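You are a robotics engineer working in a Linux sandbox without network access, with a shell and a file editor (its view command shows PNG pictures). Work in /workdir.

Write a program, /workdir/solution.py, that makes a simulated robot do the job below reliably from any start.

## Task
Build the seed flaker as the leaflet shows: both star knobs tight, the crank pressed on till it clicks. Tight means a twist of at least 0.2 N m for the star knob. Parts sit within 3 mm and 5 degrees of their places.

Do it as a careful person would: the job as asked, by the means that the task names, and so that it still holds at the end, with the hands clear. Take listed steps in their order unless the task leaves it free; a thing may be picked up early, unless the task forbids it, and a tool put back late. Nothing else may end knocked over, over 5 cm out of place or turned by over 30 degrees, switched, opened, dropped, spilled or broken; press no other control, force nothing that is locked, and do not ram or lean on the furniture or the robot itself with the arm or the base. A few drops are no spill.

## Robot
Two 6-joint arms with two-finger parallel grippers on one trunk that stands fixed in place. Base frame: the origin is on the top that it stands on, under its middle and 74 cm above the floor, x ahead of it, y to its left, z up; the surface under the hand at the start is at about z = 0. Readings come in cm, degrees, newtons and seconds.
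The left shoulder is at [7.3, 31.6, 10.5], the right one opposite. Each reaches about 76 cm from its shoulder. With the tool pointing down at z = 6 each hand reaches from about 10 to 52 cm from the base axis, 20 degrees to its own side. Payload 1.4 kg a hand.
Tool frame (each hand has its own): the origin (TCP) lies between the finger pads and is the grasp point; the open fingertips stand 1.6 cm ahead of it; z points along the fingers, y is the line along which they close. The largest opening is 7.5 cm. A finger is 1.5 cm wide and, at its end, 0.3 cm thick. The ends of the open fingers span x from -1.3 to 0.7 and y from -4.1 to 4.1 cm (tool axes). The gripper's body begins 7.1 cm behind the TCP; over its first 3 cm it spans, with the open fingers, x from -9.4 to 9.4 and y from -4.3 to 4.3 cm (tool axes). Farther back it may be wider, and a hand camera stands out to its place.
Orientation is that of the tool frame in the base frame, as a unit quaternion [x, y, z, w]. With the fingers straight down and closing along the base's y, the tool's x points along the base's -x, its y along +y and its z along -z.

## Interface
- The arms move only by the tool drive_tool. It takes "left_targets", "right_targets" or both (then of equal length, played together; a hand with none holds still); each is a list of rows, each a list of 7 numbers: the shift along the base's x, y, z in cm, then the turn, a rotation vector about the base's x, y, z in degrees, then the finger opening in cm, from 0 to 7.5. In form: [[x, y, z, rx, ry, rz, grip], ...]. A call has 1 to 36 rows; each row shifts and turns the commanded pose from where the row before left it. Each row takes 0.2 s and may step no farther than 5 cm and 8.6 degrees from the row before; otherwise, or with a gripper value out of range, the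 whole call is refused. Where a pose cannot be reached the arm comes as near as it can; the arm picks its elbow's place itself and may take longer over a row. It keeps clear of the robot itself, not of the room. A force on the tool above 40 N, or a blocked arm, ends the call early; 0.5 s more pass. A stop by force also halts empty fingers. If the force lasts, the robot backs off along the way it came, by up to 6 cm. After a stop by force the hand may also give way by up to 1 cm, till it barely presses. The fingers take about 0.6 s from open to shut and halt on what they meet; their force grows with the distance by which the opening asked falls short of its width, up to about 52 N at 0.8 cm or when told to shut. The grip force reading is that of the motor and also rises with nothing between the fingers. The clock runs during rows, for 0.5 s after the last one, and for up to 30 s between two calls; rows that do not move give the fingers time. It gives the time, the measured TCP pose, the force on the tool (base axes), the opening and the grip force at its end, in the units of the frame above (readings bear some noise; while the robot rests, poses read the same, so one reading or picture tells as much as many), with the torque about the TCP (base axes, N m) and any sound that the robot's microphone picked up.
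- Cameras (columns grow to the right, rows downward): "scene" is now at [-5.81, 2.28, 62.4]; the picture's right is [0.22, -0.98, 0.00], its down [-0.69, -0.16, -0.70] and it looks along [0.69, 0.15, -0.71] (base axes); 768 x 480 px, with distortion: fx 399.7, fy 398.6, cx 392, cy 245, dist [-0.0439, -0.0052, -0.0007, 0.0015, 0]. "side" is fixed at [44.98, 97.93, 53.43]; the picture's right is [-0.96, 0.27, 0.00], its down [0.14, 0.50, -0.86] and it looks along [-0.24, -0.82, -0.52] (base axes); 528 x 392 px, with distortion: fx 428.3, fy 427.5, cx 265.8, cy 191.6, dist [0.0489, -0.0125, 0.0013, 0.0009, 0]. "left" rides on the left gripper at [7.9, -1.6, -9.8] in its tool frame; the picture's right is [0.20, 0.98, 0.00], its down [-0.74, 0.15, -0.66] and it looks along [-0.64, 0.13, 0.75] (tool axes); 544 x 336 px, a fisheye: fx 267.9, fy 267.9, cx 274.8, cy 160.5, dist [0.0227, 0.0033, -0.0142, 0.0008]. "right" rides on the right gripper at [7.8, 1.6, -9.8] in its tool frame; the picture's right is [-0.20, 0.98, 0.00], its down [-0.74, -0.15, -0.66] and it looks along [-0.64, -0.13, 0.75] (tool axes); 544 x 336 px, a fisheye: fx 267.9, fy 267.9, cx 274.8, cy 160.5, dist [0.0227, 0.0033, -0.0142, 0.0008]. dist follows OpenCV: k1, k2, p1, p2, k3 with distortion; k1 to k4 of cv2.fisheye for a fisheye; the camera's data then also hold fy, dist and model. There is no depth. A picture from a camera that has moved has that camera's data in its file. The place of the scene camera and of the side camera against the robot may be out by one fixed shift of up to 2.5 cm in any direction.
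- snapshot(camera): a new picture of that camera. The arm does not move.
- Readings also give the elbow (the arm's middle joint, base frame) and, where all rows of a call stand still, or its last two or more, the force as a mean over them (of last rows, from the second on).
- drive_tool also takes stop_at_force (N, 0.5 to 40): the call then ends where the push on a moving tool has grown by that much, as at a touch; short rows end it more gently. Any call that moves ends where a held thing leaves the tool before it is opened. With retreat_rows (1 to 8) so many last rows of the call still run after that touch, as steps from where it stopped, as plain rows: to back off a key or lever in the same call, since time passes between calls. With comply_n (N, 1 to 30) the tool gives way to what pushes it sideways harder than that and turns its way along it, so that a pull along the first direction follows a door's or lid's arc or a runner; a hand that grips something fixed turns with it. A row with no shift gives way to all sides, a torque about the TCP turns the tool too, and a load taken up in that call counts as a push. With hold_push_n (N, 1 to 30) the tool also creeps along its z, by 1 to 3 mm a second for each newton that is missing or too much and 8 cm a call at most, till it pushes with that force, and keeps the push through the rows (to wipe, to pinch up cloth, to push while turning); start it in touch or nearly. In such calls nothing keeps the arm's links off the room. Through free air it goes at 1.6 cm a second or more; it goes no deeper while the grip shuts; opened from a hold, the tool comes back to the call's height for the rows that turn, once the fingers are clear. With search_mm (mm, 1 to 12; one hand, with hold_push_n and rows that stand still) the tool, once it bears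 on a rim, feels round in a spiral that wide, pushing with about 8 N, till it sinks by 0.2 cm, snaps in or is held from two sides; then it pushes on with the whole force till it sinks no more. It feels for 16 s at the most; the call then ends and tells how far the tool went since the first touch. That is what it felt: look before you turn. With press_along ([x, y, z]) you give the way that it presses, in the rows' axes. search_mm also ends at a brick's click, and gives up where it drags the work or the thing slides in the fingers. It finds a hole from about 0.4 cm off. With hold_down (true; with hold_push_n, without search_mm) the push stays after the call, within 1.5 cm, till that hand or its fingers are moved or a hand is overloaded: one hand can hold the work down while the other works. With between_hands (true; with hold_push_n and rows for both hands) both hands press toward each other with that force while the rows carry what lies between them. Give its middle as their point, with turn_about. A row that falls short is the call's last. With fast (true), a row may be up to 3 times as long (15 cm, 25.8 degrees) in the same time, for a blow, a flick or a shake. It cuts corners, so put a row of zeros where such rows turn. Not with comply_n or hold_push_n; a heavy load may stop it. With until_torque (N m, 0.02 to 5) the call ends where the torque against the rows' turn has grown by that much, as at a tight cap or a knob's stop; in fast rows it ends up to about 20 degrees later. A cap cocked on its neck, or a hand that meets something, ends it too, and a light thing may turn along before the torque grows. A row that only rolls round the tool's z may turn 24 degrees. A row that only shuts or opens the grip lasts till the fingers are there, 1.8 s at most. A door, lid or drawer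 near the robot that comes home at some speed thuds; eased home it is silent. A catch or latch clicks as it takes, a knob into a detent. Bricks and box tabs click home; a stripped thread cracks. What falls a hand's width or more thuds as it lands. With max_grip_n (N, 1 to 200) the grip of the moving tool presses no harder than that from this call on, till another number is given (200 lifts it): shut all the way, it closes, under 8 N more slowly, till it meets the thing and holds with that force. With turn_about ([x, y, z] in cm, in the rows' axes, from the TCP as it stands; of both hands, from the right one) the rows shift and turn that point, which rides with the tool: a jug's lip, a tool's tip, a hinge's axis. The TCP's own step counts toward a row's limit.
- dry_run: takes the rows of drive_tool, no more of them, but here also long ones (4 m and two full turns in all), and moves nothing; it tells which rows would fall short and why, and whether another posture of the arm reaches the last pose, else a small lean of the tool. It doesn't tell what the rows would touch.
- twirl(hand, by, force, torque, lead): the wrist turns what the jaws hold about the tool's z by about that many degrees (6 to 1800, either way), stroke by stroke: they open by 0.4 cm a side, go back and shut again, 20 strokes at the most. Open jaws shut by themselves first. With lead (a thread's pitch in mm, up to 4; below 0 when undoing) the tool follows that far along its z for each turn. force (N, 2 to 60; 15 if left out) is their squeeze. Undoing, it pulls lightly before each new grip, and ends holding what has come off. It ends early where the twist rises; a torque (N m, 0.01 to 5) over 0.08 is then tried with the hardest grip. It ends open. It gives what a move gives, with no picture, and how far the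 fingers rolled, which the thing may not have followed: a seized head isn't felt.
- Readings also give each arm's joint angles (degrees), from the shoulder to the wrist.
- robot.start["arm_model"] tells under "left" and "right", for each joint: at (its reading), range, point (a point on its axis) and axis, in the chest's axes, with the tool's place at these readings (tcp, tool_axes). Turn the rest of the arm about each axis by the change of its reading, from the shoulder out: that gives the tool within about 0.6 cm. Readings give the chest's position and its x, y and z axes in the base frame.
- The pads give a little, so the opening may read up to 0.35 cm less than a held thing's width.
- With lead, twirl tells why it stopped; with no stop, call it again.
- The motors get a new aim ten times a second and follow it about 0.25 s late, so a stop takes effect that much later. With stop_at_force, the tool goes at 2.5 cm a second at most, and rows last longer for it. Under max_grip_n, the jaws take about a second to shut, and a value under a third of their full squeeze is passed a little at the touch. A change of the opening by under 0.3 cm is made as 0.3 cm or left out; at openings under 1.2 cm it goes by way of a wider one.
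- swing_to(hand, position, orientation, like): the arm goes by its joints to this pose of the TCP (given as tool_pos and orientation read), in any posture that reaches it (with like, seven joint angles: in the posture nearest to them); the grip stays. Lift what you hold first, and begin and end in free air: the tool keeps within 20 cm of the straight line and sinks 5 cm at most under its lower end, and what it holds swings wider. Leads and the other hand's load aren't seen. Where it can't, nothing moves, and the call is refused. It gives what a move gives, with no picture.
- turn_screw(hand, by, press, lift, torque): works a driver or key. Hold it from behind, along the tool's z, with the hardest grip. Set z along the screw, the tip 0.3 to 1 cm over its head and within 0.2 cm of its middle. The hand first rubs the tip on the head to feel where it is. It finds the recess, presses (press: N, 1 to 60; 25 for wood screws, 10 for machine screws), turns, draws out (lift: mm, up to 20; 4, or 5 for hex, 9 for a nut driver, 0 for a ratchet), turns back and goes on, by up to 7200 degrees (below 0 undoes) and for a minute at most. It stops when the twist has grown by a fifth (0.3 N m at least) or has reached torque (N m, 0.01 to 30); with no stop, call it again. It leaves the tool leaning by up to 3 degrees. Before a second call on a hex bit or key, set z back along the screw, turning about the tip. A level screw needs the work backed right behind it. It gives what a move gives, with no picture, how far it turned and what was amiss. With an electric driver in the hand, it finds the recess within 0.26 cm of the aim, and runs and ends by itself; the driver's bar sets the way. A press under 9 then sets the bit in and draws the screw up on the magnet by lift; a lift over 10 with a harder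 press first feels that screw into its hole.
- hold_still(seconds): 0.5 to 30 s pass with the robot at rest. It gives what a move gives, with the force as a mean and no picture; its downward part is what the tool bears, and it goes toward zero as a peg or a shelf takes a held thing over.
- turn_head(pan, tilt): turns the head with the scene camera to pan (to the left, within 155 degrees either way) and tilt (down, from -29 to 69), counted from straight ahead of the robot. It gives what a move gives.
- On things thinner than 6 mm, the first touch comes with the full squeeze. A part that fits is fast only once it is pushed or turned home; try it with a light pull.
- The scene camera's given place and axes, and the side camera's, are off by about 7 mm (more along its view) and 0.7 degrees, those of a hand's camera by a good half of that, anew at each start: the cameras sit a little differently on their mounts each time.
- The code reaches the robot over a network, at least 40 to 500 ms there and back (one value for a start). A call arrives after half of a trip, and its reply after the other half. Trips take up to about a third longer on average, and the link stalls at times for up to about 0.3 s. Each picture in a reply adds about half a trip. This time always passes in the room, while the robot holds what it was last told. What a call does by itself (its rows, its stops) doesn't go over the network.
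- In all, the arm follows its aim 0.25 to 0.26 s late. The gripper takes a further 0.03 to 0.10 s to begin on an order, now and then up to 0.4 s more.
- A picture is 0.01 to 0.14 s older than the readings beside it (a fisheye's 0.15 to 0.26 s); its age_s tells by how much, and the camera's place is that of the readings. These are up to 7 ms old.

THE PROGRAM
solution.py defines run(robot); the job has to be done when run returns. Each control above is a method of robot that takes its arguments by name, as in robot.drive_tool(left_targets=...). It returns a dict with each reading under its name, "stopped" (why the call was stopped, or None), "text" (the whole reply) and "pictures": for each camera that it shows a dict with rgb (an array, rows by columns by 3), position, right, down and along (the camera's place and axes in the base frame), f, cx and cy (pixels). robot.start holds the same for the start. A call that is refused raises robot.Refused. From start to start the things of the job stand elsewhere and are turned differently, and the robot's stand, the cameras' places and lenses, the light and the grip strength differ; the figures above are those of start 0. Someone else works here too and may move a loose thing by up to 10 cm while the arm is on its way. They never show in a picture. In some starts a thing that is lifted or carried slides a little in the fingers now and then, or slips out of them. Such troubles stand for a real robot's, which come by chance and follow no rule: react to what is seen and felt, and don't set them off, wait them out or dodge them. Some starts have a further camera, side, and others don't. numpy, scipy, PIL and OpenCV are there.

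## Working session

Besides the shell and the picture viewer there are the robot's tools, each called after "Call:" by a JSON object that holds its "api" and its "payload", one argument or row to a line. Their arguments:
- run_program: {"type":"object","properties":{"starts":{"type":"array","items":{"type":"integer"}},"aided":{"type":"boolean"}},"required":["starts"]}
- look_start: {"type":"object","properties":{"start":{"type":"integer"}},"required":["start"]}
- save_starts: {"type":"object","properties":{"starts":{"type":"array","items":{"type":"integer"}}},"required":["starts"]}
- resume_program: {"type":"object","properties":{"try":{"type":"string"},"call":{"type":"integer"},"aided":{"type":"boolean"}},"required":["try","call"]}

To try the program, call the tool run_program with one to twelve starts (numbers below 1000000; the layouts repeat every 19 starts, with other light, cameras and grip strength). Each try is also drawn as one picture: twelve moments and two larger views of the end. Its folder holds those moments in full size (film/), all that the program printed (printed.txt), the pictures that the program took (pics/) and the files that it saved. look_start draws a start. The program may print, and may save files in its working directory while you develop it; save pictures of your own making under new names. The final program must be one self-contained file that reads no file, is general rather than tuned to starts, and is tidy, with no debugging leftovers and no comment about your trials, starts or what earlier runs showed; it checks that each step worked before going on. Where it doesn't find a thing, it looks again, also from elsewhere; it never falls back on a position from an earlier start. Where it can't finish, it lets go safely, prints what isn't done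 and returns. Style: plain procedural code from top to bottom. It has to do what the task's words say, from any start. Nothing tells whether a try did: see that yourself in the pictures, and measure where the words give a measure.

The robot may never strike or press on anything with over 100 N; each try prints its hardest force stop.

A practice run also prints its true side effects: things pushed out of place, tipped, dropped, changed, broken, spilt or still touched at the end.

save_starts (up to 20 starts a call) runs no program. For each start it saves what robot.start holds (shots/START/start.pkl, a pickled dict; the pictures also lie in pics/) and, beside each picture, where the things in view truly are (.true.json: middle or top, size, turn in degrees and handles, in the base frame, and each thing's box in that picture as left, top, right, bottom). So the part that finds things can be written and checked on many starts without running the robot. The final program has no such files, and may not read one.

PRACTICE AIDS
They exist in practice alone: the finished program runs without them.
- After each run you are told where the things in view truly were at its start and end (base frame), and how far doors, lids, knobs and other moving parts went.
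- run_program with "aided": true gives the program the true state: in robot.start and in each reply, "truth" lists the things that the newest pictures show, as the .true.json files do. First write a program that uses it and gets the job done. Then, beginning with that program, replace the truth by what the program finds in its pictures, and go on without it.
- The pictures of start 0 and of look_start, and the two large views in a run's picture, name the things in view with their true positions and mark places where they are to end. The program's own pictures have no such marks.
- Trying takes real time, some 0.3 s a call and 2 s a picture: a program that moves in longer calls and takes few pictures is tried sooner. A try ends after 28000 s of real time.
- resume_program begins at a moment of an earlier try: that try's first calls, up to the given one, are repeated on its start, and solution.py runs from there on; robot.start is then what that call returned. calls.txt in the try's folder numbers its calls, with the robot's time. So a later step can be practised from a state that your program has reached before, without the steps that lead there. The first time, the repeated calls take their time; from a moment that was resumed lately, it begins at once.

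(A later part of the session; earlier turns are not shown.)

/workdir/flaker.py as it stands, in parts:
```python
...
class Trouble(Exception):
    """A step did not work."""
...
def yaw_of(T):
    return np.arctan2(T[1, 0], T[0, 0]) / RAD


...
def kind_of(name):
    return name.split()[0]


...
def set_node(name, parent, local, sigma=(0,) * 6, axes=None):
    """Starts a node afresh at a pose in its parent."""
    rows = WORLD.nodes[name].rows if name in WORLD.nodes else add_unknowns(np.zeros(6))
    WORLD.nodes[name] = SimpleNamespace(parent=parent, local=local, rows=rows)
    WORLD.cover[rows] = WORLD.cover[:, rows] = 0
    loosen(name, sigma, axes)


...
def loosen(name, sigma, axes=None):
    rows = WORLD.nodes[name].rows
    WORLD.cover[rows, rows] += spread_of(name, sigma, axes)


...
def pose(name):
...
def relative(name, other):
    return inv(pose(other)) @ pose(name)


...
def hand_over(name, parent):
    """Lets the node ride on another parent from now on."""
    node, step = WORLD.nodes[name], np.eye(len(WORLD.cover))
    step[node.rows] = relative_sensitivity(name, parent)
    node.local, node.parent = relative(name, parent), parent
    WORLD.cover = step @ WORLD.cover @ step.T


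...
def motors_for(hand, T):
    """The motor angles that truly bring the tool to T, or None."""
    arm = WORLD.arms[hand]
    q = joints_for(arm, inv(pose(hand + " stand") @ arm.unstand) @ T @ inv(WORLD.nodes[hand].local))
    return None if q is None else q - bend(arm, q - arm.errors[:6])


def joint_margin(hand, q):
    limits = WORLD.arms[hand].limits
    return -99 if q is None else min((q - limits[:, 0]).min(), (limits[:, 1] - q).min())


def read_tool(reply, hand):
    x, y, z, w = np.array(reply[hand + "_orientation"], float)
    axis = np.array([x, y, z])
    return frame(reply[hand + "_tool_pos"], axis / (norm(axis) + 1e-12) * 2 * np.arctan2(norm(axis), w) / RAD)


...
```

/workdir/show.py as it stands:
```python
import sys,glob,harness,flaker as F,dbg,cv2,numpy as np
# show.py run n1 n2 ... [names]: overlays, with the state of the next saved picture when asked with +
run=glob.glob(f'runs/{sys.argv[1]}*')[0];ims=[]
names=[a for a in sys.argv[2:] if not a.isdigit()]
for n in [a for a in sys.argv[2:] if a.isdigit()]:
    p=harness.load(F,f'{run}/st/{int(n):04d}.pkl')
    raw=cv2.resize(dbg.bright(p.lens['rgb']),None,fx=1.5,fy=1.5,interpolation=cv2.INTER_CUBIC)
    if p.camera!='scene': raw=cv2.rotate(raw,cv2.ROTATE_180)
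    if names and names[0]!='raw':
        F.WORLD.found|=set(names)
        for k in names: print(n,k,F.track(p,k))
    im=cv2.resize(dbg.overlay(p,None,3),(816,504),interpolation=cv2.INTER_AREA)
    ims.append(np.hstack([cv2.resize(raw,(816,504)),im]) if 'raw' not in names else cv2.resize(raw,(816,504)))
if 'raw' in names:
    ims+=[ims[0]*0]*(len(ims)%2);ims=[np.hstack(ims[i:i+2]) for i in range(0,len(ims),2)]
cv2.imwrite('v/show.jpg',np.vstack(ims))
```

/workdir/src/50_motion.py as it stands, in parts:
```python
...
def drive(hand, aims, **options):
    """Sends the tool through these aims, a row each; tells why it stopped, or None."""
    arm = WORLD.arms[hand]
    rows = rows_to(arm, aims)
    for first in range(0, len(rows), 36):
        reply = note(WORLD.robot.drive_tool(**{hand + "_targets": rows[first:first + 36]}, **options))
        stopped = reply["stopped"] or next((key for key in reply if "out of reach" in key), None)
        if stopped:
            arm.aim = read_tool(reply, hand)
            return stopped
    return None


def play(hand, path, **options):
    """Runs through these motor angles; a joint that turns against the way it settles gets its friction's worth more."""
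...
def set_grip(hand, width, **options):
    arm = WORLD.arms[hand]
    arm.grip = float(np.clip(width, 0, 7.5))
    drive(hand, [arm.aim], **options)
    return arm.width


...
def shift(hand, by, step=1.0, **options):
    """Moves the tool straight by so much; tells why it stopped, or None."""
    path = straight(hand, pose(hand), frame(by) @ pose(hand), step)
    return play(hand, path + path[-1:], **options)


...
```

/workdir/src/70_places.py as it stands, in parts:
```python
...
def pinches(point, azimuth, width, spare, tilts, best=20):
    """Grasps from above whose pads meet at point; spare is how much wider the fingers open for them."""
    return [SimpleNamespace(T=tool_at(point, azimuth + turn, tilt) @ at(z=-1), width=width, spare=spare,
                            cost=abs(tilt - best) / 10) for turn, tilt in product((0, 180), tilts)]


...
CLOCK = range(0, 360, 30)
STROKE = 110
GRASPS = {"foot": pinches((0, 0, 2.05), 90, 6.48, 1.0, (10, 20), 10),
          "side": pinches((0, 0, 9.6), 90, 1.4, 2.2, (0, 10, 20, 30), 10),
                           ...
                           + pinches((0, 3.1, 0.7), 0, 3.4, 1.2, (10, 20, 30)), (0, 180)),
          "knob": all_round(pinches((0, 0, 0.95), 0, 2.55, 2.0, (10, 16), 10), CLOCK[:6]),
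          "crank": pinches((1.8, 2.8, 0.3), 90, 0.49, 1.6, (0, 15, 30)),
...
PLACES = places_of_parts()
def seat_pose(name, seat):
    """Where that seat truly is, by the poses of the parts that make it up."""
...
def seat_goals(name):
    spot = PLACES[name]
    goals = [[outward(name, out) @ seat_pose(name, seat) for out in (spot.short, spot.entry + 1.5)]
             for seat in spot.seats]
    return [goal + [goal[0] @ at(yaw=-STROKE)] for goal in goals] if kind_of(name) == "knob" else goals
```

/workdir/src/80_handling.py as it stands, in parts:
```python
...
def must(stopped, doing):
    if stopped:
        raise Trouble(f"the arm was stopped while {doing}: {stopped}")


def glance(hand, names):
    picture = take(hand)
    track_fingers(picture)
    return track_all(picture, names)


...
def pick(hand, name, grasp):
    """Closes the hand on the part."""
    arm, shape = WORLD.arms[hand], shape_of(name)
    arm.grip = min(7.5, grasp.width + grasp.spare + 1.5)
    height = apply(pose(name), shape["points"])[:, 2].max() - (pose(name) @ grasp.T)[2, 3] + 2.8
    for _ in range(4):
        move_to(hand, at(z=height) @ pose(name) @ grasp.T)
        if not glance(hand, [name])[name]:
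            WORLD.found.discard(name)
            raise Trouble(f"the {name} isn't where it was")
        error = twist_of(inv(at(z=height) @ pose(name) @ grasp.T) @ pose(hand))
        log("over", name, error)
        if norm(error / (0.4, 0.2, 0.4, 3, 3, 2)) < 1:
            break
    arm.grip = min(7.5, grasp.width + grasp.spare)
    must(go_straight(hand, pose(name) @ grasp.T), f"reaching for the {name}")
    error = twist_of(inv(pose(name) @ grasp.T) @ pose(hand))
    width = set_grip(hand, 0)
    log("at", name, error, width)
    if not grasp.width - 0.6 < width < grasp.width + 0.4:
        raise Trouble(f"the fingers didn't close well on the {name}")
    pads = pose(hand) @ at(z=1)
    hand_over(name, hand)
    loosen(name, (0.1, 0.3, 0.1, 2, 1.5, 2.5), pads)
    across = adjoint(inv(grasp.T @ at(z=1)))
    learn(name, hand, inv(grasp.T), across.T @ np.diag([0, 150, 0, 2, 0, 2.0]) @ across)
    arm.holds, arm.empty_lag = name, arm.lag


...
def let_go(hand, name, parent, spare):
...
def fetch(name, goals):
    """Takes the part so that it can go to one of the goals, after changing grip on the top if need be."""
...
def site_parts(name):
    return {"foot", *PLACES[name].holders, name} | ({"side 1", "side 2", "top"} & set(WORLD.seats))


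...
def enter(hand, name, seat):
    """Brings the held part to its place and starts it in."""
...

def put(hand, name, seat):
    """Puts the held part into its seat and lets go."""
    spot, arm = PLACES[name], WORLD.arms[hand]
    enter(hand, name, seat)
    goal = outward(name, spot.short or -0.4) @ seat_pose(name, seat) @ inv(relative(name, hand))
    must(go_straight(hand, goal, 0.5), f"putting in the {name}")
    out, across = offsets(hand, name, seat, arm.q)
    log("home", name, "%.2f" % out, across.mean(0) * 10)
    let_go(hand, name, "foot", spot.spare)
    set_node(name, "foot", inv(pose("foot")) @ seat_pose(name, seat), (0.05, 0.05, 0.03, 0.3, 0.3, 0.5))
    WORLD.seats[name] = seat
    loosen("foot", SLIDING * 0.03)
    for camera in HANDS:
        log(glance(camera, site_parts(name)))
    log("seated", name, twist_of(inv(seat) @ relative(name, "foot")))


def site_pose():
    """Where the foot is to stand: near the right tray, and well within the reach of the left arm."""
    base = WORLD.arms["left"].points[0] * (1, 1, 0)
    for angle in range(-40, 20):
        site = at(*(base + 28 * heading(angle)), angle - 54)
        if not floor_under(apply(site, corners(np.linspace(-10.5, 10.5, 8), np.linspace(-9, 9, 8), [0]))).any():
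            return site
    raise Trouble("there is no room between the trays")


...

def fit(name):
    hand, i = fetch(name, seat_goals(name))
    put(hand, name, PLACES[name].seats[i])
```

```bash
cd /workdir && ./lg 024 | grep -v ' l[0-9]*} .*) $' | grep -v "until_torque': 0.25} .*) $" | grep -v CHECK
```

```text
392 turned [ 0.04 -0. 0.16] yaw -109 [1.0, 1.1, 0.4] [-0.07, 0.24, 0.07] 2.51 lag [-0.01 -0.45 0.37 -0.47 0.16 0.57]
396 turned [ 0.06 -0.02 0.12] yaw -109 [-0.5, 2.1, 0.3] [-0.1, 0.26, 0.06] 2.51 lag [ 0.09 -0.59 0.52 -0.69 0.35 0.84]
400 turned [ 0.11 -0.07 0.17] yaw -109 [0.3, 1.3, 2.3] [-0.16, 0.24, 0.03] 2.51 lag [ 0.14 -0.44 0.2 -0.51 0.61 0.88]
404 turned [ 0.03 -0.06 0.03] yaw -109 [-0.1, 1.2, 0.2] [-0.08, 0.23, 0.03] 2.53 lag [ 0.14 -0.52 0.52 -0.77 0.35 0.73]
408 turned [ 0.09 -0.04 -0.01] yaw -109 [-1.1, 1.8, 0.0] [-0.1, 0.24, 0.09] 2.53 lag [ 0.31 -0.49 0.53 -0.75 0.77 1.04]
412 turned [ 0.03 -0.07 -0.07] yaw -109 [1.0, 2.0, 1.9] [-0.17, 0.31, 0.06] 2.55 lag [ 0.17 -0.39 0.5 -0.78 0.4 0.92]
416 turned [-0.04 -0.08 -0.08] yaw -109 [-0.8, 1.2, 0.1] [-0.06, 0.16, 0.06] 2.55 lag [ 0.06 -0.56 0.58 -0.92 0.06 0.99]
420 turned [ 0.08 -0.07 -0.12] yaw -109 [0.5, 2.7, 1.3] [-0.09, 0.29, 0.08] 2.55 lag [-0.07 -0.69 0.74 -1.03 0.26 0.95]
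424 turned [ 0.05 -0.1 -0.1 ] yaw -109 [-1.9, 2.5, 0.2] [-0.07, 0.22, 0.08] 2.55 lag [ 0.09 -0.65 0.58 -0.96 0.38 0.94]
428 turned [ 0.21 -0.1 -0.14] yaw -109 [-0.6, 2.2, 1.4] [-0.11, 0.03, 0.04] 2.56 lag [ 0.15 -0.58 0.64 -0.94 0.93 0.87]
432 turned [ 0.09 -0.13 -0.12] yaw -108 [0.5, 1.3, 1.1] [-0.2, 0.21, 0.17] 2.56 lag [-0.01 -0.43 0.45 -0.98 0.45 1.64]
436 l18, 'until_torque': 0.25} t=1041 ([28.26, 19.84, 15.59], [-0.1, 0.3, 1.1], 2.56) stopped in row 4 (left hand): the torque grew by the amount asked; the commanded pose is now the measured one {'stopped in row 4 (left hand)': 'the torque grew by the amount 
436 turned [-0.15 0.41 0.02] yaw -9 [-0.1, 0.3, 1.1] [0.06, 0.0, -0.23] 2.56 lag [-3.17 -0.99 0.82 -6.15 14.8 96.97]
437 more 0 [-0.06 0.44 0.02] yaw -10 [1.0, -1.2, 2.8] [0.08, 0.11, 0.17] 2.56 lag [ 0.21 -1.01 0.81 0.26 0.47 2.16]
438 more 3 [-0.06 0.43 0.02] yaw -12 [0.0, -1.5, 3.3] [0.14, 0.04, 0.34] 2.56 lag [ 0.08 -0.97 0.79 0.29 0.49 2.84]
439 more 6 [-0.06 0.43 0.01] yaw -15 [-1.0, -0.9, 1.1] [0.14, 0.02, 0.31] 2.55 lag [ 0.05 -1.09 0.89 0.2 0.57 3.36]
440 more 9 [-0.08 0.44 0.01] yaw -18 [-0.4, -0.7, 0.4] [0.07, 0.05, 0.3] 2.53 lag [ 0. -1.15 0.95 0.12 0.42 3.21]
441 more 12 [-0.06 0.44 0.01] yaw -21 [0.1, -1.1, 2.9] [0.09, 0.08, 0.35] 2.53 lag [-0.04 -1.1 0.92 0.14 0.54 3.61]
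442 more 15 [-0.06 0.47 0.02] yaw -24 [0.9, -0.4, 3.8] [0.08, 0.01, 0.29] 2.51 lag [-0.05 -1.17 0.95 0.14 0.5 3.47]
443 more 18 [-0.05 0.46 -0.02] yaw -27 [-2.1, 0.8, 3.2] [0.07, 0.05, 0.39] 2.49 lag [-0.12 -1.06 0.95 0.09 0.44 3.5 ]
444 more 21 [-0.01 0.46 -0.01] yaw -29 [-1.2, -0.2, 4.1] [0.07, 0.06, 0.38] 2.49 lag [-0.18 -1.06 0.94 0.09 0.56 3.74]
445 more 24 [-0.01 0.45 0.01] yaw -32 [-2.6, 1.2, 0.3] [0.08, -0.03, 0.4] 2.49 lag [-0.31 -1.09 0.92 0.04 0.45 4.03]
446 more 27 [-0.02 0.44 0.01] yaw -35 [-1.5, 1.1, 0.2] [0.01, 0.04, 0.49] 2.49 lag [-0.24 -1.08 0.9 0.02 0.58 4.26]
447 more 30 [0.01 0.44 0.01] yaw -38 [-2.4, 0.5, 2.4] [0.0, 0.02, 0.52] 2.49 lag [-0.27 -0.97 0.82 0.05 0.66 4.39]
448 more 33 [ 0.04 0.42 -0.01] yaw -40 [-1.2, 1.6, 2.6] [0.04, 0.0, 0.52] 2.49 lag [-0.37 -1.02 0.92 -0.1 0.63 4.42]
449 more 36 [ 0.06 0.41 -0.02] yaw -43 [-1.7, 0.4, 1.8] [-0.12, 0.03, 0.51] 2.49 lag [-0.47 -0.94 0.85 -0.11 0.61 4.68]
450 more 39 [ 0.08 0.42 -0.01] yaw -46 [-1.5, 1.1, 1.1] [-0.11, 0.08, 0.55] 2.49 lag [-0.39 -0.86 0.78 -0.07 0.85 5.09]
```

```bash
cd /workdir && python3 - <<'E'
s=open('src/50_motion.py').read()
s=s.replace('''            arm.aim = read_tool(reply, hand)
            return stopped''','''            arm.aim, arm.planned = read_tool(reply, hand), arm.q
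            return stopped''')
open('src/50_motion.py','w').write(s)
s=open('src/70_places.py').read()
s=s.replace("pinches((0, 0, 0.95), 0, 2.55","pinches((0, 0, 1.0), 0, 2.55")
open('src/70_places.py','w').write(s)
s=open('src/80_handling.py').read()
i=s.index('def site_pose')
open('src/85_foot.py','w').write('# ---------------------------------------------------------------------------- the steps of their own\n\n'+s[i:s.index('def fit(name)')].rstrip()+'\n')
open('src/80_handling.py','w').write(s[:i].rstrip()+'\n')
E
cat > src/86_knob.py <<'E'
def swivel(hand, axis, hold, start, end, **options):
    """Turns the tool about the z of axis, from one angle to another; hold is the tool's pose at zero."""
    path = [motors_for(hand, axis @ at(yaw=angle) @ hold) for angle in np.linspace(start, end, int(abs(end - start) / 7) + 2)]
    if min(joint_margin(hand, q) for q in path) < -3:
        raise Trouble(f"the {hand} arm can't turn that far")
    return play(hand, path + path[-1:], **options)


def start_thread(hand, name, seat):
    """Sets the held knob on its stud and gives it a first turn under a light push."""
    for _ in range(4):
        enter(hand, name, seat)
        hold = inv(relative(name, hand))
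        swivel(hand, seat_pose(name, seat) @ at(z=0.2), hold, 0, -STROKE, until_torque=0.25)
        loosen(name, (0.1, 0.03, 0.15, 1, 2, 1), pose(hand) @ at(z=1))
        seen = glance(hand, site_parts(name))[name]
        x, y, height = (inv(seat_pose(name, seat)) @ pose(name))[:3, 3]
        log("started", name, seen, "%.2f %.2f %.2f" % (x, y, height))
        if seen and np.hypot(x, y) < 0.2 and height < STUD_TIP - PLATE_TOP + 0.1:
            return hold, height
        must(shift(hand, 1.5 * UP), f"lifting the {name}")
    raise Trouble(f"the {name} doesn't go on its stud")


def screw_on(hand, name, seat):
    """Runs the held knob down its stud, stroke by stroke, and tightens it to well over the twist asked for."""
    arm, idle = WORLD.arms[hand], []
    hold, height = start_thread(hand, name, seat)
    hand_over(name, "foot")
    for stroke in range(36):
        idle.append(WORLD.reply[hand + "_wrist_torque"][2])
        set_grip(hand, 3.6)
        axis = seat_pose(name, seat)
        must(swivel(hand, axis @ at(z=height), hold, yaw_of(inv(axis) @ pose(hand) @ inv(hold)), 0), "turning back")
        if stroke < 2 or stroke % 5 == 0:
            set_node(name, "foot", seat @ at(z=height), (0.1, 0.1, 0.12, 1, 1, 0))
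            if not glance(hand, site_parts(name))[name]:
                raise Trouble(f"the {name} has left its stud")
            axis = seat_pose(name, seat)
            height = max(0, (inv(axis) @ pose(name))[2, 3])
        if abs(set_grip(hand, 0) - 2.55) > 0.35:
            raise Trouble(f"the fingers didn't close well on the {name}")
        stopped = swivel(hand, axis @ at(z=height - (0.3 if height > 0.5 else 0.05)), hold, 0, -STROKE, until_torque=0.25)
        height, twists = max(0, height - THREAD * STROKE / 360), [0]
        log("stroke", stroke, "%.2f" % height, WORLD.reply[hand + "_wrist_torque"], stopped)
        for angle in np.arange(yaw_of(inv(axis) @ pose(hand) @ inv(hold)), -STROKE, -4) if stopped else ():
            must(swivel(hand, axis @ at(z=height), hold, angle, angle - 4), f"tightening the {name}")
            twists.append(WORLD.reply[hand + "_wrist_torque"][2] - np.median(idle))
            log("twist", "%.0f %.2f" % (angle, twists[-1]))
            if min(twists[-2:]) > TIGHT:
                return finish(hand, name, seat)
    raise Trouble(f"the {name} doesn't get tight")
E
cat > src/90_job.py <<'E'
def fit(name):
    hand, i = fetch(name, seat_goals(name))
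    {"knob": screw_on}.get(kind_of(name), put)(hand, name, PLACES[name].seats[i])
E
python3 - <<'E'
s=open('/workdir/src/70_places.py').read()
s=s.replace("STROKE = 110\n","STROKE, THREAD, TIGHT = 110, 0.1, 0.34\n")
open('/workdir/src/70_places.py','w').write(s)
s=open('/workdir/src/80_handling.py').read()
a=s.index('    let_go(hand, name, "foot", spot.spare)')
tail=s[a:]
s=s[:a]+'    finish(hand, name, seat)\n'
fin='''def finish(hand, name, seat):
    """Lets go of the part in its seat and checks it there."""
    spot = PLACES[name]
'''+tail+'\n\n'
s=s.replace('def put(hand',fin+'def put(hand')
open('/workdir/src/80_handling.py','w').write(s)
E
./mk 022 got "screw_on('left','knob 1',PLACES['knob 1'].seats[5]);r.check('knob 1');go('knob 2')"
```

```text
runs/022_start0 328
```

Call:
{"api": "resume_program", "payload": {
  "try": "022_start0",
  "call": 328
}}

```text
start 0: the program ran to its end; ended at 935 s after 63 calls; force stops 0; side effects: none; picture: runs/025_start0/film.png
truly, at the start (base frame, cm): flaker foot middle [40.7, 20.4, 1.3], turned 85.0 degrees; flaker side middle [44.5, 45.5, 7.0], turned -90.0 degrees; guard panel middle [42.0, 55.2, 3.4], turned -90.0 degrees; bearing block middle [33.0, 44.0, 1.9], turned -90.0 degrees; bearing block middle [27.0, 44.0, 1.9], turned -90.0 degrees; flaker side middle [44.5, 39.0, 7.0], turned 90.0 degrees; guard panel middle [47.5, 55.2, 3.4], turned -90.0 degrees; bearing block middle [33.0, 38.2, 1.9], turned -90.0 degrees; bearing block middle [27.0, 38.2, 1.9], turned -90.0 degrees; long roller middle [26.5, -4.4, 2.0], turned 0.0 degrees; short roller middle [33.2, -3.0, 2.0], turned 0.0 degrees; flaker top middle [30.5, 54.5, 1.9], turned -90.0 degrees; seed hopper middle [49.7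, -21.7, 3.9], turned -171.0 degrees; hopper lid middle [34.8, -22.0, 2.1], turned -90.0 degrees; flake drawer middle [44.4, -11.0, 2.2], turned -90.0 degrees; star knob middle [26.0, -17.5, 1.2], turned -90.0 degrees
truly, at the end (base frame, cm): flaker foot middle [29.2, 16.0, 1.3], turned -81.0 degrees; flaker side middle [28.6, 20.0, 7.6], turned -81.0 degrees; guard panel middle [33.1, 16.6, 9.4], turned 99.0 degrees; bearing block middle [28.2, 11.8, 10.9], turned -81.0 degrees; bearing block middle [27.0, 19.8, 10.9], turned -81.0 degrees; flaker side middle [29.8, 12.1, 7.6], turned 99.0 degrees; guard panel middle [25.3, 15.4, 9.4], turned 99.0 degrees; bearing block middle [31.5, 12.4, 10.9], turned -81.0 degrees; bearing block middle [30.2, 20.3, 10.9], turned -81.0 degrees; long roller middle [27.8, 14.4, 9.0], turned -171.0 degrees; short roller middle [30.9, 16.3, 9.0], turned -171.0 degrees; flaker top middle [29.2, 16.1, 13.0], turned -81.0 degrees; seed hopper middle [49.7, -21.7, 3.9], turned -171.0 degrees; hopper lid middle [34.8, -22.0, 2.1], turned -90.0 degrees; flake drawer middle [44.4, -11.0, 2.2], turned -90.0 degrees; star knob middle [31.6, 42.3, 1.2], turned 151.0 degrees
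Traceback (most recent call last):
  File "solution.py", line 9, in run
    screw_on('left','knob 1',PLACES['knob 1'].seats[5]);r.check('knob 1');go('knob 2')
    ~~~~~~~~^^^^^^^^^^^^^^^^^^^^^^^^^^^^^^^^^^^^^^^^^^^
line 1920, in screw_on
    raise Trouble(f"the {name} has left its stud")
flaker.Trouble: the knob 1 has left its stud
```

```bash
cd /workdir && W=150 ./lg 025 | grep -v ' [lr][0-9]*} .*) $' | grep -v "until_torque': 0.25} " | grep -v ' pic '
```

```text
336 line knob 1 0.24 [ 1.84 -0.03 0. ] [1.84 0.82 1.3 ] [1. 1. 1. 1. 1. 1.]
337 line knob 1 0.25 [-0.64 -0.49 0. ] [0.64 0.6 0.24] [ True True True True True True]
338 line knob 1 0.22 [0.33 0.5 0. ] [0.5 0.58 0.07] [False True True True False False]
339 line knob 1 0.20 [0.11 0.85 0. ] [0.85 0.75 0.38] [False True True True False False]
340 line knob 1 0.20 [-0.76 -0.29 0. ] [0.76 0.5 0.42] [ True True True True True True]
341 line knob 1 0.22 [0.99 0.82 0. ] [0.99 1.02 0.32] [ True True True True True True]
342 line knob 1 0.25 [-0.9 -0.07 0. ] [0.9 0.41 0.63] [False True True True False False]
343 line knob 1 0.15 [-0.25 -0.25 0. ] [0.25 0.28 0.05] [ True False False False True True]
344 entered knob 1 0.18 [0.18 0.42 0. ] [0.55 0.56 0.64 5.09 5.76 7.39]
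346 started knob 1 True -0.06 -0.19 0.43
354 line knob 1 0.30 [-0.09 -0.12 0. ] [0.12 0.14 0.02] [1. 1. 1. 1. 1. 1.]
355 entered knob 1 0.19 [ 0.93 -0.53 0. ] [ 0.52 0.53 1.36 5.89 7.1 12.93]
357 started knob 1 True -0.30 0.00 0.25
367 line knob 1 0.65 [0.57 5.92 0. ] [5.92 4.26 2.19] [1. 1. 1. 1. 1. 1.]
368 line knob 1 0.28 [0.43 0.25 0. ] [0.43 0.27 0.28] [ True True True True True True]
369 line knob 1 0.12 [ 0.83 -0.32 0. ] [0.83 0.15 0.74] [ True False False False True True]
370 line knob 1 0.09 [ 0.25 -0.31 0. ] [0.31 0.12 0.32] [ True False False False True True]
371 entered knob 1 0.35 [ 0.42 -1.55 0. ] [ 1.38 0.81 1.19 27.86 25.4 25.57]
373 started knob 1 True 0.68 0.13 -0.14
381 line knob 1 -0.59 [-2.15 -1.65 0. ] [2.15 2.04 0.87] [1. 1. 1. 1. 1. 1.]
382 line knob 1 0.17 [-0.37 -0.7 0. ] [0.7 0.66 0.05] [ True True True True True True]
383 line knob 1 0.36 [0.14 1.24 0. ] [1.24 0.98 0.48] [False True True True False False]
384 line knob 1 0.10 [-0.1 -0.55 0. ] [0.55 0.43 0.18] [ True True True True True True]
385 line knob 1 0.26 [-0.31 -0.24 0. ] [0.31 0.3 0.12] [False True True True False False]
386 entered knob 1 0.56 [0.74 0.33 0. ] [ 0.68 0.72 1.03 8.53 8.74 38.92]
388 started knob 1 True 0.05 0.06 0.26
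389 l1} t=930 ([29.13, 20.26, 16.76], [1.5, -1.3, 1.5], 3.63) {'heard': 'thud'}
```

```bash
cd /workdir && W=330 ./lg 025 343 360; python3 show.py 025 346 349 352 357 raw
```

```text
343 l9} t=821 ([28.67, 19.87, 16.37], [-1.0, -0.4, 0.3], 2.53) 
343 line knob 1 0.15 [-0.25 -0.25 0. ] [0.25 0.28 0.05] [ True False False False True True]
344 l6} t=823 ([28.79, 19.84, 16.01], [-2.3, 1.5, 2.4], 2.53) 
344 entered knob 1 0.18 [0.18 0.42 0. ] [0.55 0.56 0.64 5.09 5.76 7.39]
345 l18, 'until_torque': 0.25} t=826 ([28.78, 19.87, 16.14], [-0.4, -0.3, 0.5], 2.53) stopped in row 8 (left hand): the torque grew by the amount asked; the commanded pose is now the measured one {'stopped in row 8 (left hand)': 'the torque grew by the amount asked; the commanded pose is now the measured one'}
346 pic left |top q0.86 c0.87 s3 a37 |foot q0.84 c0.73 s1 a13 |side 1 q0.66 c0.97 s1 a13 |side 1 wide q0.88 c0.97 s0 a5 |side 2 q0.77 c0.52 s1 a13 |knob 1 q0.72 c0.96 s1 a25 |knob 1 wide q0.73 c0.95 s2 a28 
346 started knob 1 True -0.06 -0.19 0.43
347 l3} t=828 ([28.79, 19.74, 16.32], [-1.0, 2.2, -11.7], 2.53) 
348 l16} t=832 ([28.43, 19.86, 17.67], [-0.8, -0.6, 0.4], 2.53) 
349 pic left |top q0.86 c0.88 s7 a47 |side 1 q0.59 c0.90 s1 a7 |side 1 wide q0.83 c0.87 s1 a7 |knob 1 q0.75 c0.78 s1 a25 
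350 pic right |foot q0.76 c0.52 s1 a7 |side 2 q0.76 c0.97 s0 a17 |top q0.87 c0.93 s1 a34 |side 1 q0.84 c0.57 s0 a6 |knob 1 q0.37 c0.53 s2 a6 BAD
351 r19} t=840 ([28.21, 0.31, 23.0], [-0.1, -1.3, 0.4], 7.5) 
352 l9} t=843 ([28.59, 19.79, 16.58], [-0.2, -0.3, 0.7], 2.53) 
353 pic left |top q0.91 c0.90 s1 a43 |side 1 q0.75 c0.92 s0 a6 |side 2 q0.77 c0.60 s1 a7 |knob 1 q0.76 c0.83 s0 a25 
354 pic right |foot q0.78 c0.88 s0 a20 |side 2 q0.65 c0.86 s3 a14 |side 2 wide q0.73 c0.85 s0 a13 |top q0.87 c0.95 s0 a34 |knob 1 q0.68 c0.60 s0 a5 
354 line knob 1 0.30 [-0.09 -0.12 0. ] [0.12 0.14 0.02] [1. 1. 1. 1. 1. 1.]
355 l6} t=846 ([28.64, 19.64, 16.08], [-2.9, 1.3, 5.0], 2.53) 
355 entered knob 1 0.19 [ 0.93 -0.53 0. ] [ 0.52 0.53 1.36 5.89 7.1 12.93]
356 l18, 'until_torque': 0.25} t=851 ([29.1, 19.71, 16.15], [-2.1, 0.3, 1.9], 2.53) 
357 pic left |top q0.85 c0.97 s10 a26 |foot q0.71 c0.96 s6 a9 |foot wide q0.88 c0.96 s0 a9 |side 1 q0.69 c0.93 s5 a12 |side 1 wide q0.72 c0.93 s1 a12 |knob 1 q0.75 c0.81 s1 a25 
357 started knob 1 True -0.30 0.00 0.25
358 l3} t=852 ([29.22, 19.62, 16.35], [-0.6, 1.2, -10.0], 2.53) 
359 r21} t=858 ([25.21, -37.17, 20.03], [0.1, -0.5, -0.3], 7.5) 
360 l26} t=864 ([28.81, 19.71, 17.88], [0.4, -0.4, 1.6], 2.53) Traceback (most recent call last):
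  File "/workdir/show.py", line 6, in <module>
    p=harness.load(F,f'{run}/st/{int(n):04d}.pkl')
  File "/workdir/harness.py", line 50, in load
    camera,raw,st=pickle.load(open(fn,'rb'));raw['rgb']=cv2.imdecode(raw['rgb'],1);vars(F.WORLD).update(st)
                              ~~~~^^^^^^^^^
FileNotFoundError: [Errno 2] No such file or directory: 'runs/025_start0/st/0352.pkl'
```

View /workdir/v/show.jpg

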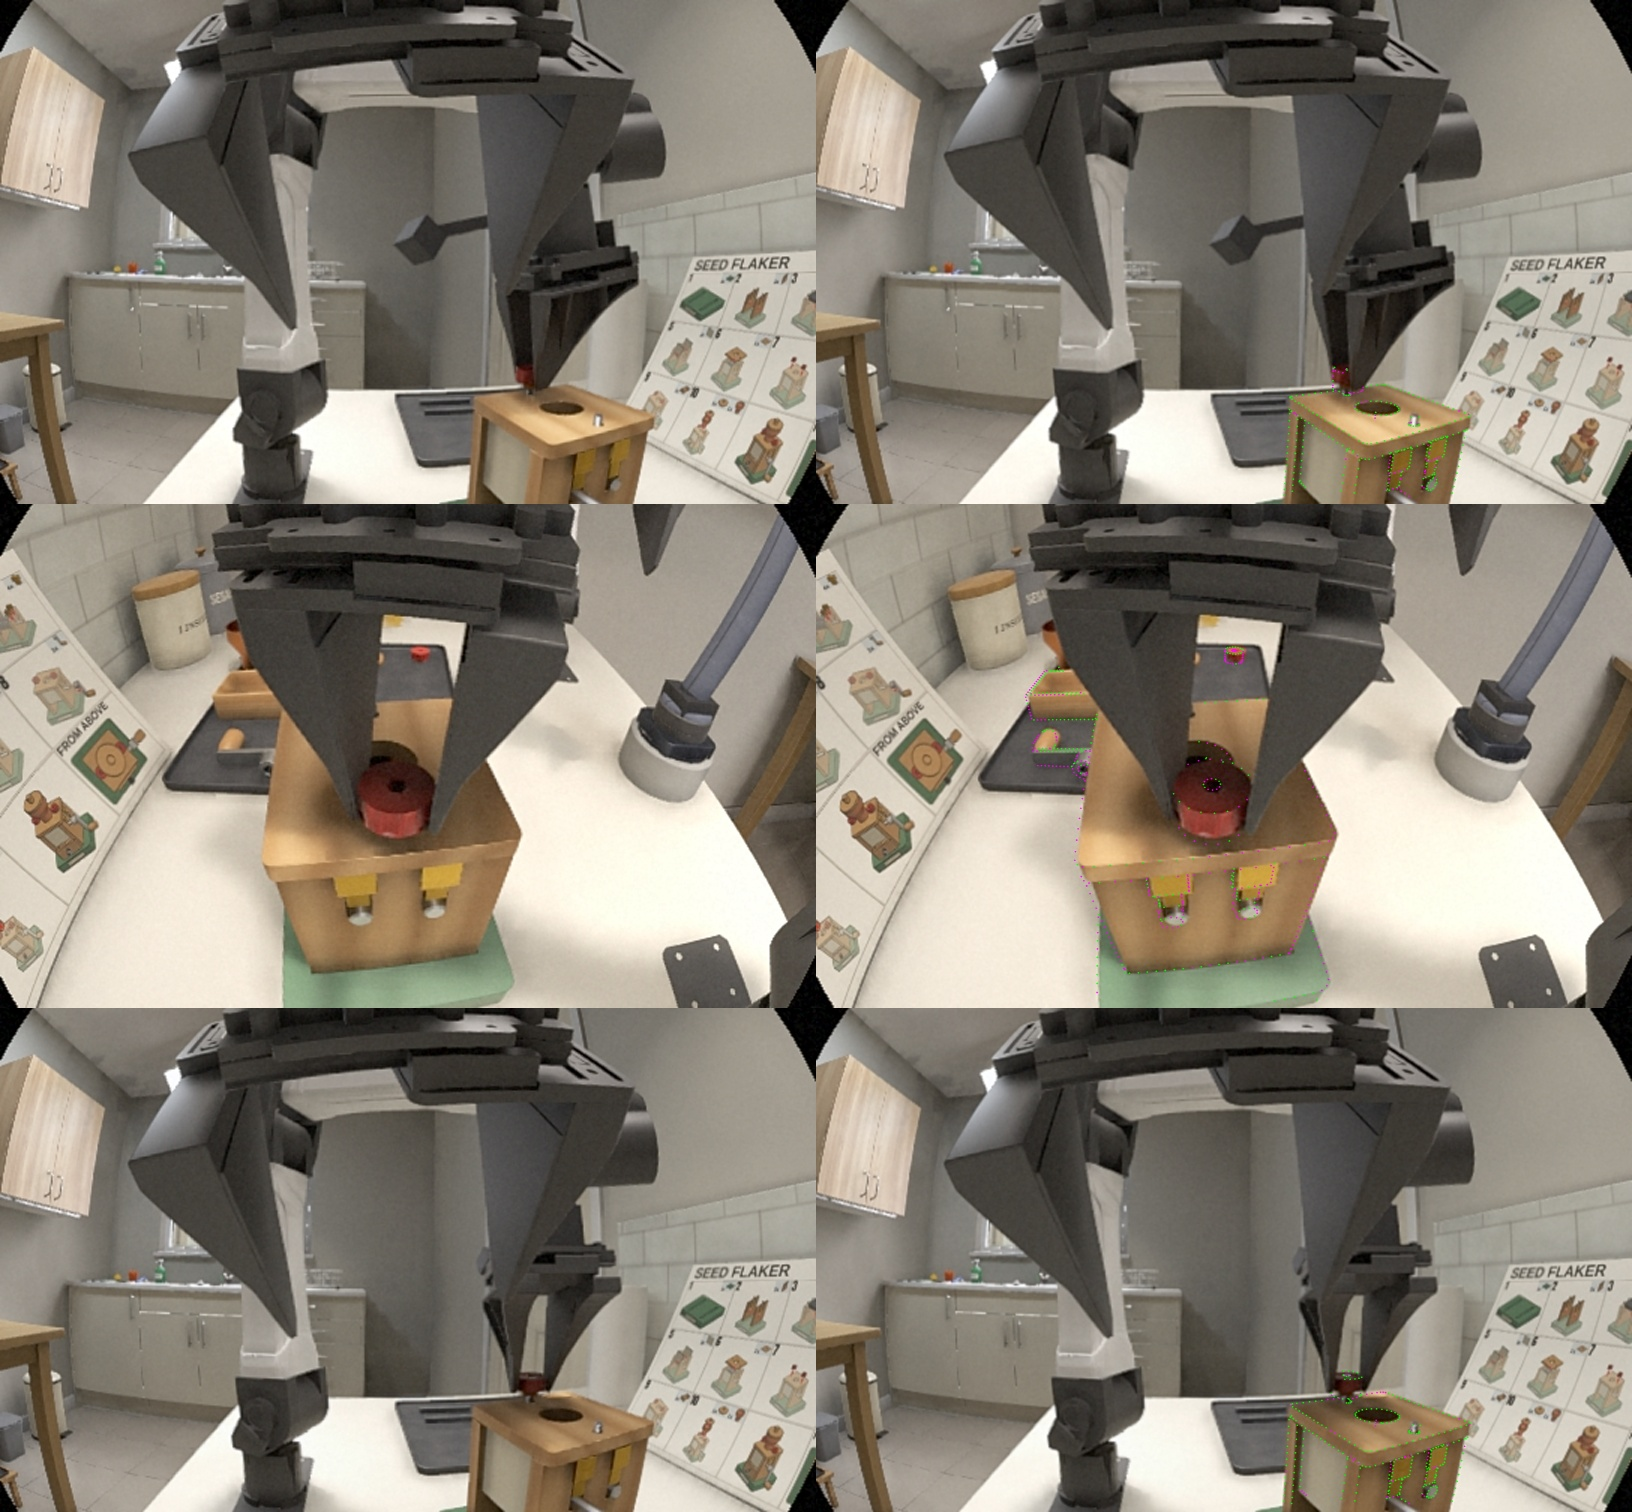

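```bash
cd /workdir && python3 - <<'E'
s=open('src/86_knob.py').read()
a=s.index('def start_thread');b=s.index('def screw_on')
s=s[:a]+'''def holds_fast(hand, pull):
    """Whether the held part stays behind when the tool is told to draw back by so much."""
    arm = WORLD.arms[hand]
    q, before = arm.q, pose(hand)[:3, 3]
    must(shift(hand, pull, 0.3), "trying a part")
    share = (pose(hand)[:3, 3] - before) @ pull / (pull @ pull)
    log("pull", share)
    if share < 0.45:
        must(play(hand, [q, q]), "trying a part")
    return share < 0.45


def start_thread(hand, name, seat):
    """Sets the held knob on its stud and turns it under a light push until the thread has caught."""
    caught = False
    for _ in range(7):
        if not caught:
            enter(hand, name, seat)
            axis, hold = seat_pose(name, seat) @ at(z=0.25), inv(relative(name, hand))
        cocked = swivel(hand, axis, hold, 0, -STROKE, until_torque=0.35)
        if cocked:
            must(swivel(hand, axis, hold, yaw_of(inv(axis) @ pose(hand) @ inv(hold)), 10), "turning back")
        caught = holds_fast(hand, 0.8 * UP)
        if caught and not cocked:
            return
    raise Trouble(f"the {name} doesn't go on its stud")


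'''+s[b:]
s=s.replace('''    arm, idle = WORLD.arms[hand], []
    hold, height = start_thread(hand, name, seat)
''','''    hold, height, idle = WORLD.arms[hand].grasp.T, 0.58, [0.05]
    start_thread(hand, name, seat)
''')
s=s.replace('''        idle.append(WORLD.reply[hand + "_wrist_torque"][2])
''','')
s=s.replace('''        log("stroke"''','''        idle += [] if stopped else [WORLD.reply[hand + "_wrist_torque"][2]]
        log("stroke"''')
s=s.replace("height - (0.3 if height > 0.5 else 0.05)","height - 0.05")
open('src/86_knob.py','w').write(s)
s=open('src/80_handling.py').read()
s=s.replace("arm.holds, arm.empty_lag = name, arm.lag","arm.holds, arm.grasp, arm.empty_lag = name, grasp, arm.lag")
open('src/80_handling.py','w').write(s)
E
./mk 020 top "go('knob 1','knob 2')"
```

```text
runs/020_start0 308
```

Call:
{"api": "resume_program", "payload": {
  "try": "020_start0",
  "call": 308
}}

```text
start 0: the program ran to its end; ended at 1351 s after 252 calls; force stops 0; side effects: none; picture: runs/026_start0/film.png
truly, at the start (base frame, cm): flaker foot middle [40.7, 20.4, 1.3], turned 85.0 degrees; flaker side middle [44.5, 45.5, 7.0], turned -90.0 degrees; guard panel middle [42.0, 55.2, 3.4], turned -90.0 degrees; bearing block middle [33.0, 44.0, 1.9], turned -90.0 degrees; bearing block middle [27.0, 44.0, 1.9], turned -90.0 degrees; flaker side middle [44.5, 39.0, 7.0], turned 90.0 degrees; guard panel middle [47.5, 55.2, 3.4], turned -90.0 degrees; bearing block middle [33.0, 38.2, 1.9], turned -90.0 degrees; bearing block middle [27.0, 38.2, 1.9], turned -90.0 degrees; long roller middle [26.5, -4.4, 2.0], turned 0.0 degrees; short roller middle [33.2, -3.0, 2.0], turned 0.0 degrees; flaker top middle [30.5, 54.5, 1.9], turned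 -90.0 degrees; seed hopper middle [49.7, -21.7, 3.9], turned -171.0 degrees; hopper lid middle [34.8, -22.0, 2.1], turned -90.0 degrees; flake drawer middle [44.4, -11.0, 2.2], turned -90.0 degrees; star knob middle [26.0, -17.5, 1.2], turned -90.0 degrees
truly, at the end (base frame, cm): flaker foot middle [29.2, 16.0, 1.3], turned -81.0 degrees; flaker side middle [28.5, 20.0, 7.6], turned -80.0 degrees; guard panel middle [33.0, 16.7, 9.4], turned 99.0 degrees; bearing block middle [28.3, 11.8, 10.9], turned -81.0 degrees; bearing block middle [26.9, 19.7, 10.9], turned -80.0 degrees; flaker side middle [29.9, 12.1, 7.6], turned 99.0 degrees; guard panel middle [25.4, 15.5, 9.4], turned 100.0 degrees; bearing block middle [31.5, 12.3, 10.9], turned -81.0 degrees; bearing block middle [30.2, 20.2, 10.9], turned -80.0 degrees; long roller middle [27.9, 14.4, 9.0], turned -170.0 degrees; short roller middle [30.8, 16.3, 9.0], turned -170.0 degrees; flaker top middle [29.2, 16.0, 13.0], turned -80.0 degrees; seed hopper middle [49.7, -21.7, 3.9], turned -171.0 degrees; hopper lid middle [34.8, -22.0, 2.1], turned -90.0 degrees; flake drawer middle [44.4, -11.0, 2.2], turned -90.0 degrees; star knob middle [28.5, 20.0, 14.3], turned -60.0 degrees
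```

```bash
cd /workdir && W=110 ./lg 026 | grep -v ' [lr][0-9]*} .*) $' | grep -v "until_torque': 0.25} " | grep -v ' pic '
```

```text
310 over knob 1 [-0.07 -0.05 -0.22 0.65 -0.19 -0.13]
312 at knob 1 [-0.06 -0.1 -0.26 0.39 -0.03 0.07] 2.51
319 set down knob 1 [ 0.03 0.08 -0.01 -0.24 -0.01 -0.05]
325 over knob 1 [ 0.03 0.13 -0.02 0.28 0.17 0.01]
327 at knob 1 [ 0.03 0.07 -0.05 0.04 0.29 -0.02] 2.53
337 line knob 1 0.44 [0.95 0.46 0. ] [0.95 0.44 0.65] [1. 1. 1. 1. 1. 1.]
338 line knob 1 0.32 [-0.03 0.08 0. ] [0.08 0.15 0.06] [ True True True True True True]
339 entered knob 1 0.02 [-0.19 -0.52 0. ] [ 1.24 0.72 1.05 22.89 23.18 21.72]
340 l18, 'until_torque': 0.35} t=817 ([29.08, 19.62, 16.37], [2.3, -0.1, 4.8], 2.51) 
341 pull 0.07604287275377429
347 stroke 0 0.51 [-0.07, -0.21, 0.04] None
352 stroke 1 0.45 [-0.08, -0.03, 0.07] None
356 stroke 2 0.42 [-0.07, -0.02, 0.06] None
360 stroke 3 0.39 [-0.08, 0.28, 0.04] None
364 stroke 4 0.36 [-0.09, 0.12, 0.08] None
369 stroke 5 0.36 [-0.08, 0.03, 0.08] None
373 stroke 6 0.33 [-0.01, 0.06, 0.05] None
377 stroke 7 0.30 [-0.09, 0.24, 0.08] None
381 stroke 8 0.27 [-0.05, 0.29, 0.09] None
385 stroke 9 0.23 [-0.05, 0.23, 0.06] None
390 stroke 10 0.23 [-0.08, -0.02, 0.03] None
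394 stroke 11 0.20 [-0.09, 0.13, 0.04] None
398 stroke 12 0.16 [-0.11, 0.2, 0.04] None
402 stroke 13 0.13 [-0.12, 0.19, 0.01] None
406 stroke 14 0.10 [-0.1, 0.21, 0.04] None
411 stroke 15 0.07 [-0.03, 0.24, 0.07] None
415 stroke 16 0.04 [-0.09, 0.21, 0.07] None
419 stroke 17 0.01 [-0.07, 0.3, 0.07] None
423 stroke 18 0.00 [-0.02, 0.33, 0.24] None
427 stroke 19 0.00 [0.1, 0.04, -0.31] stopped in row 4 (left hand): the torque grew by the amount asked; the c
428 twist -6 0.15
429 twist -10 0.32
430 twist -14 0.32
431 twist -18 0.35
432 twist -22 0.43
436 seated knob 1 [ 0.14 0.02 0.03 -0.01 0.06 -0. ]
436 CHECK knob 1
438 over knob 2 [ 0.3 -0.04 0.07 -0.02 0.32 -0.07]
440 at knob 2 [ 0.06 0.06 0.06 -0.19 0.39 0.04] 2.53
445 set down knob 2 [-0.12 0.15 0.01 0.32 0.02 0.05]
450 over knob 2 [ 0.21 -0.16 0.23 0.2 0.03 -1.36]
452 over knob 2 [ 0.16 0. 0.05 -0.07 -0.12 -0.06]
454 at knob 2 [-0. -0.13 0. 0.26 -0.22 0.19] 2.51
463 line knob 2 -0.06 [ 1.04 -0.05 0. ] [1.04 0.48 0.56] [1. 1. 1. 1. 1. 1.]
464 line knob 2 0.28 [ 0.27 -0.39 0. ] [0.39 0.06 0.35] [ True True True True True True]
465 line knob 2 0.13 [-0.44 -0.13 0. ] [0.44 0.24 0.2 ] [ True False False False True True]
466 line knob 2 0.43 [-0.27 -0.27 0. ] [0.27 0.19 0.1 ] [False True True True False False]
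467 entered knob 2 0.45 [0.56 1.33 0. ] [0.55 0.62 0.69 5. 4.95 7.25]
468 l18, 'until_torque': 0.35} t=1132 ([30.34, 11.62, 16.11], [-2.9, -0.2, -1.7], 2.51) 
469 pull 0.05639799080036755
475 stroke 0 0.36 [-0.07, -0.35, 0.04] None
480 stroke 1 0.37 [0.03, -0.11, 0.06] None
484 stroke 2 0.34 [-0.09, -0.38, 0.06] None
488 stroke 3 0.31 [0.06, -0.27, 0.06] None
492 stroke 4 0.28 [0.04, -0.24, 0.11] None
497 stroke 5 0.29 [-0.03, -0.23, 0.06] None
501 stroke 6 0.26 [-0.07, -0.47, 0.07] None
505 stroke 7 0.23 [-0.05, -0.31, 0.06] None
509 stroke 8 0.20 [-0.05, -0.44, 0.04] None
513 stroke 9 0.17 [0.04, -0.33, 0.1] None
518 stroke 10 0.12 [-0.01, -0.37, 0.07] None
522 stroke 11 0.09 [-0.02, -0.46, 0.03] None
526 stroke 12 0.06 [-0.05, -0.51, 0.04] None
530 stroke 13 0.03 [-0.05, -0.44, 0.07] None
534 stroke 14 0.00 [-0.06, -0.3, 0.05] None
539 stroke 15 0.00 [-0.11, -0.38, 0.07] None
543 stroke 16 0.00 [-0.07, -0.41, 0.0] None
547 stroke 17 0.00 [-0.18, -0.43, 0.05] None
551 stroke 18 0.00 [-0.04, -0.36, -0.09] stopped in row 15 (left hand): the torque grew by the amount asked; t
552 twist -92 0.21
553 twist -96 0.26
554 twist -100 0.30
555 twist -104 0.39
556 twist -108 0.38
560 seated knob 2 [ 0.17 -0.05 0. 0.1 0.1 -0. ]
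560 CHECK knob 2
```

```bash
cd /workdir && ./mk 026 knob_2 "
        n='crank'
        print([(h,i,np.round(twist_of(g.T))) for (h,g,i),_ in zip(carries(n,pose(n),seat_goals(n)),range(8))])
        h,g,i=next(carries(n,pose(n),seat_goals(n),['left']));lift(h,n,g);r.check('got');seat=PLACES[n].seats[i];print(i)
        enter(h,n,seat);r.check('on')
        for d in (.5,0,-.5,-1.5):
            go_straight(h,outward(n,d)@seat_pose(n,seat)@inv(relative(n,h)),.5);log('push',d,offsets(h,n,seat,WORLD.arms[h].q))
        for c in HANDS: log(glance(c,site_parts(n)))
        log(offsets(h,n,seat,WORLD.arms[h].q));r.check('pushed')
"
```

```text
runs/026_start0 560
```

Call:
{"api": "resume_program", "payload": {
  "try": "026_start0",
  "call": 560
}}

```text
start 0: the program ran to its end; ended at 1511 s after 82 calls; force stops 0; side effects: fl crank is still touched; picture: runs/027_start0/film.png
truly, at the start (base frame, cm): flaker foot middle [40.7, 20.4, 1.3], turned 85.0 degrees; flaker side middle [44.5, 45.5, 7.0], turned -90.0 degrees; guard panel middle [42.0, 55.2, 3.4], turned -90.0 degrees; bearing block middle [33.0, 44.0, 1.9], turned -90.0 degrees; bearing block middle [27.0, 44.0, 1.9], turned -90.0 degrees; flaker side middle [44.5, 39.0, 7.0], turned 90.0 degrees; guard panel middle [47.5, 55.2, 3.4], turned -90.0 degrees; bearing block middle [33.0, 38.2, 1.9], turned -90.0 degrees; bearing block middle [27.0, 38.2, 1.9], turned -90.0 degrees; long roller middle [26.5, -4.4, 2.0], turned 0.0 degrees; short roller middle [33.2, -3.0, 2.0], turned 0.0 degrees; flaker top middle [30.5, 54.5, 1.9], turned -90.0 degrees; seed hopper middle [49.7, -21.7, 3.9], turned -171.0 degrees; hopper lid middle [34.8, -22.0, 2.1], turned -90.0 degrees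; flake drawer middle [44.4, -11.0, 2.2], turned -90.0 degrees; star knob middle [26.0, -17.5, 1.2], turned -90.0 degrees
truly, at the end (base frame, cm): flaker foot middle [29.2, 16.0, 1.3], turned -81.0 degrees; flaker side middle [28.5, 20.0, 7.6], turned -80.0 degrees; guard panel middle [33.0, 16.7, 9.4], turned 99.0 degrees; bearing block middle [28.2, 11.9, 10.9], turned -82.0 degrees; bearing block middle [26.9, 19.8, 10.9], turned -81.0 degrees; flaker side middle [29.9, 12.1, 7.6], turned 99.0 degrees; guard panel middle [25.4, 15.5, 9.4], turned 100.0 degrees; bearing block middle [31.5, 12.4, 10.9], turned -81.0 degrees; bearing block middle [30.1, 20.3, 10.9], turned -80.0 degrees; long roller middle [27.8, 14.4, 9.0], turned -171.0 degrees; short roller middle [30.8, 16.3, 9.0], turned -170.0 degrees; flaker top middle [29.2, 16.0, 13.0], turned -80.0 degrees; seed hopper middle [49.7, -21.7, 3.9], turned -171.0 degrees; hopper lid middle [34.8, -22.0, 2.1], turned -90.0 degrees; flake drawer middle [44.4, -11.0, 2.2], turned -90.0 degrees; star knob middle [28.5, 20.0, 14.3], turned -60.0 degrees
[('left', 0, array([   2.,    3.,    1., -119.,  119.,   16.])), ('left', 0, array([   2.,    2.,    1., -110.,  110.,   30.])), ('right', 0, array([   2.,    2.,    1., -110.,  110.,   30.])), ('right', 0, array([   2.,    3.,    1., -119.,  119.,   16.]))]
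0
Traceback (most recent call last):
  File "solution.py", line 13, in run
    enter(h,n,seat);r.check('on')
    ~~~~~^^^^^^^^^^
line 1799, in enter
    raise Trouble(f"the {name} doesn't go in")
flaker.Trouble: the crank doesn't go in
```

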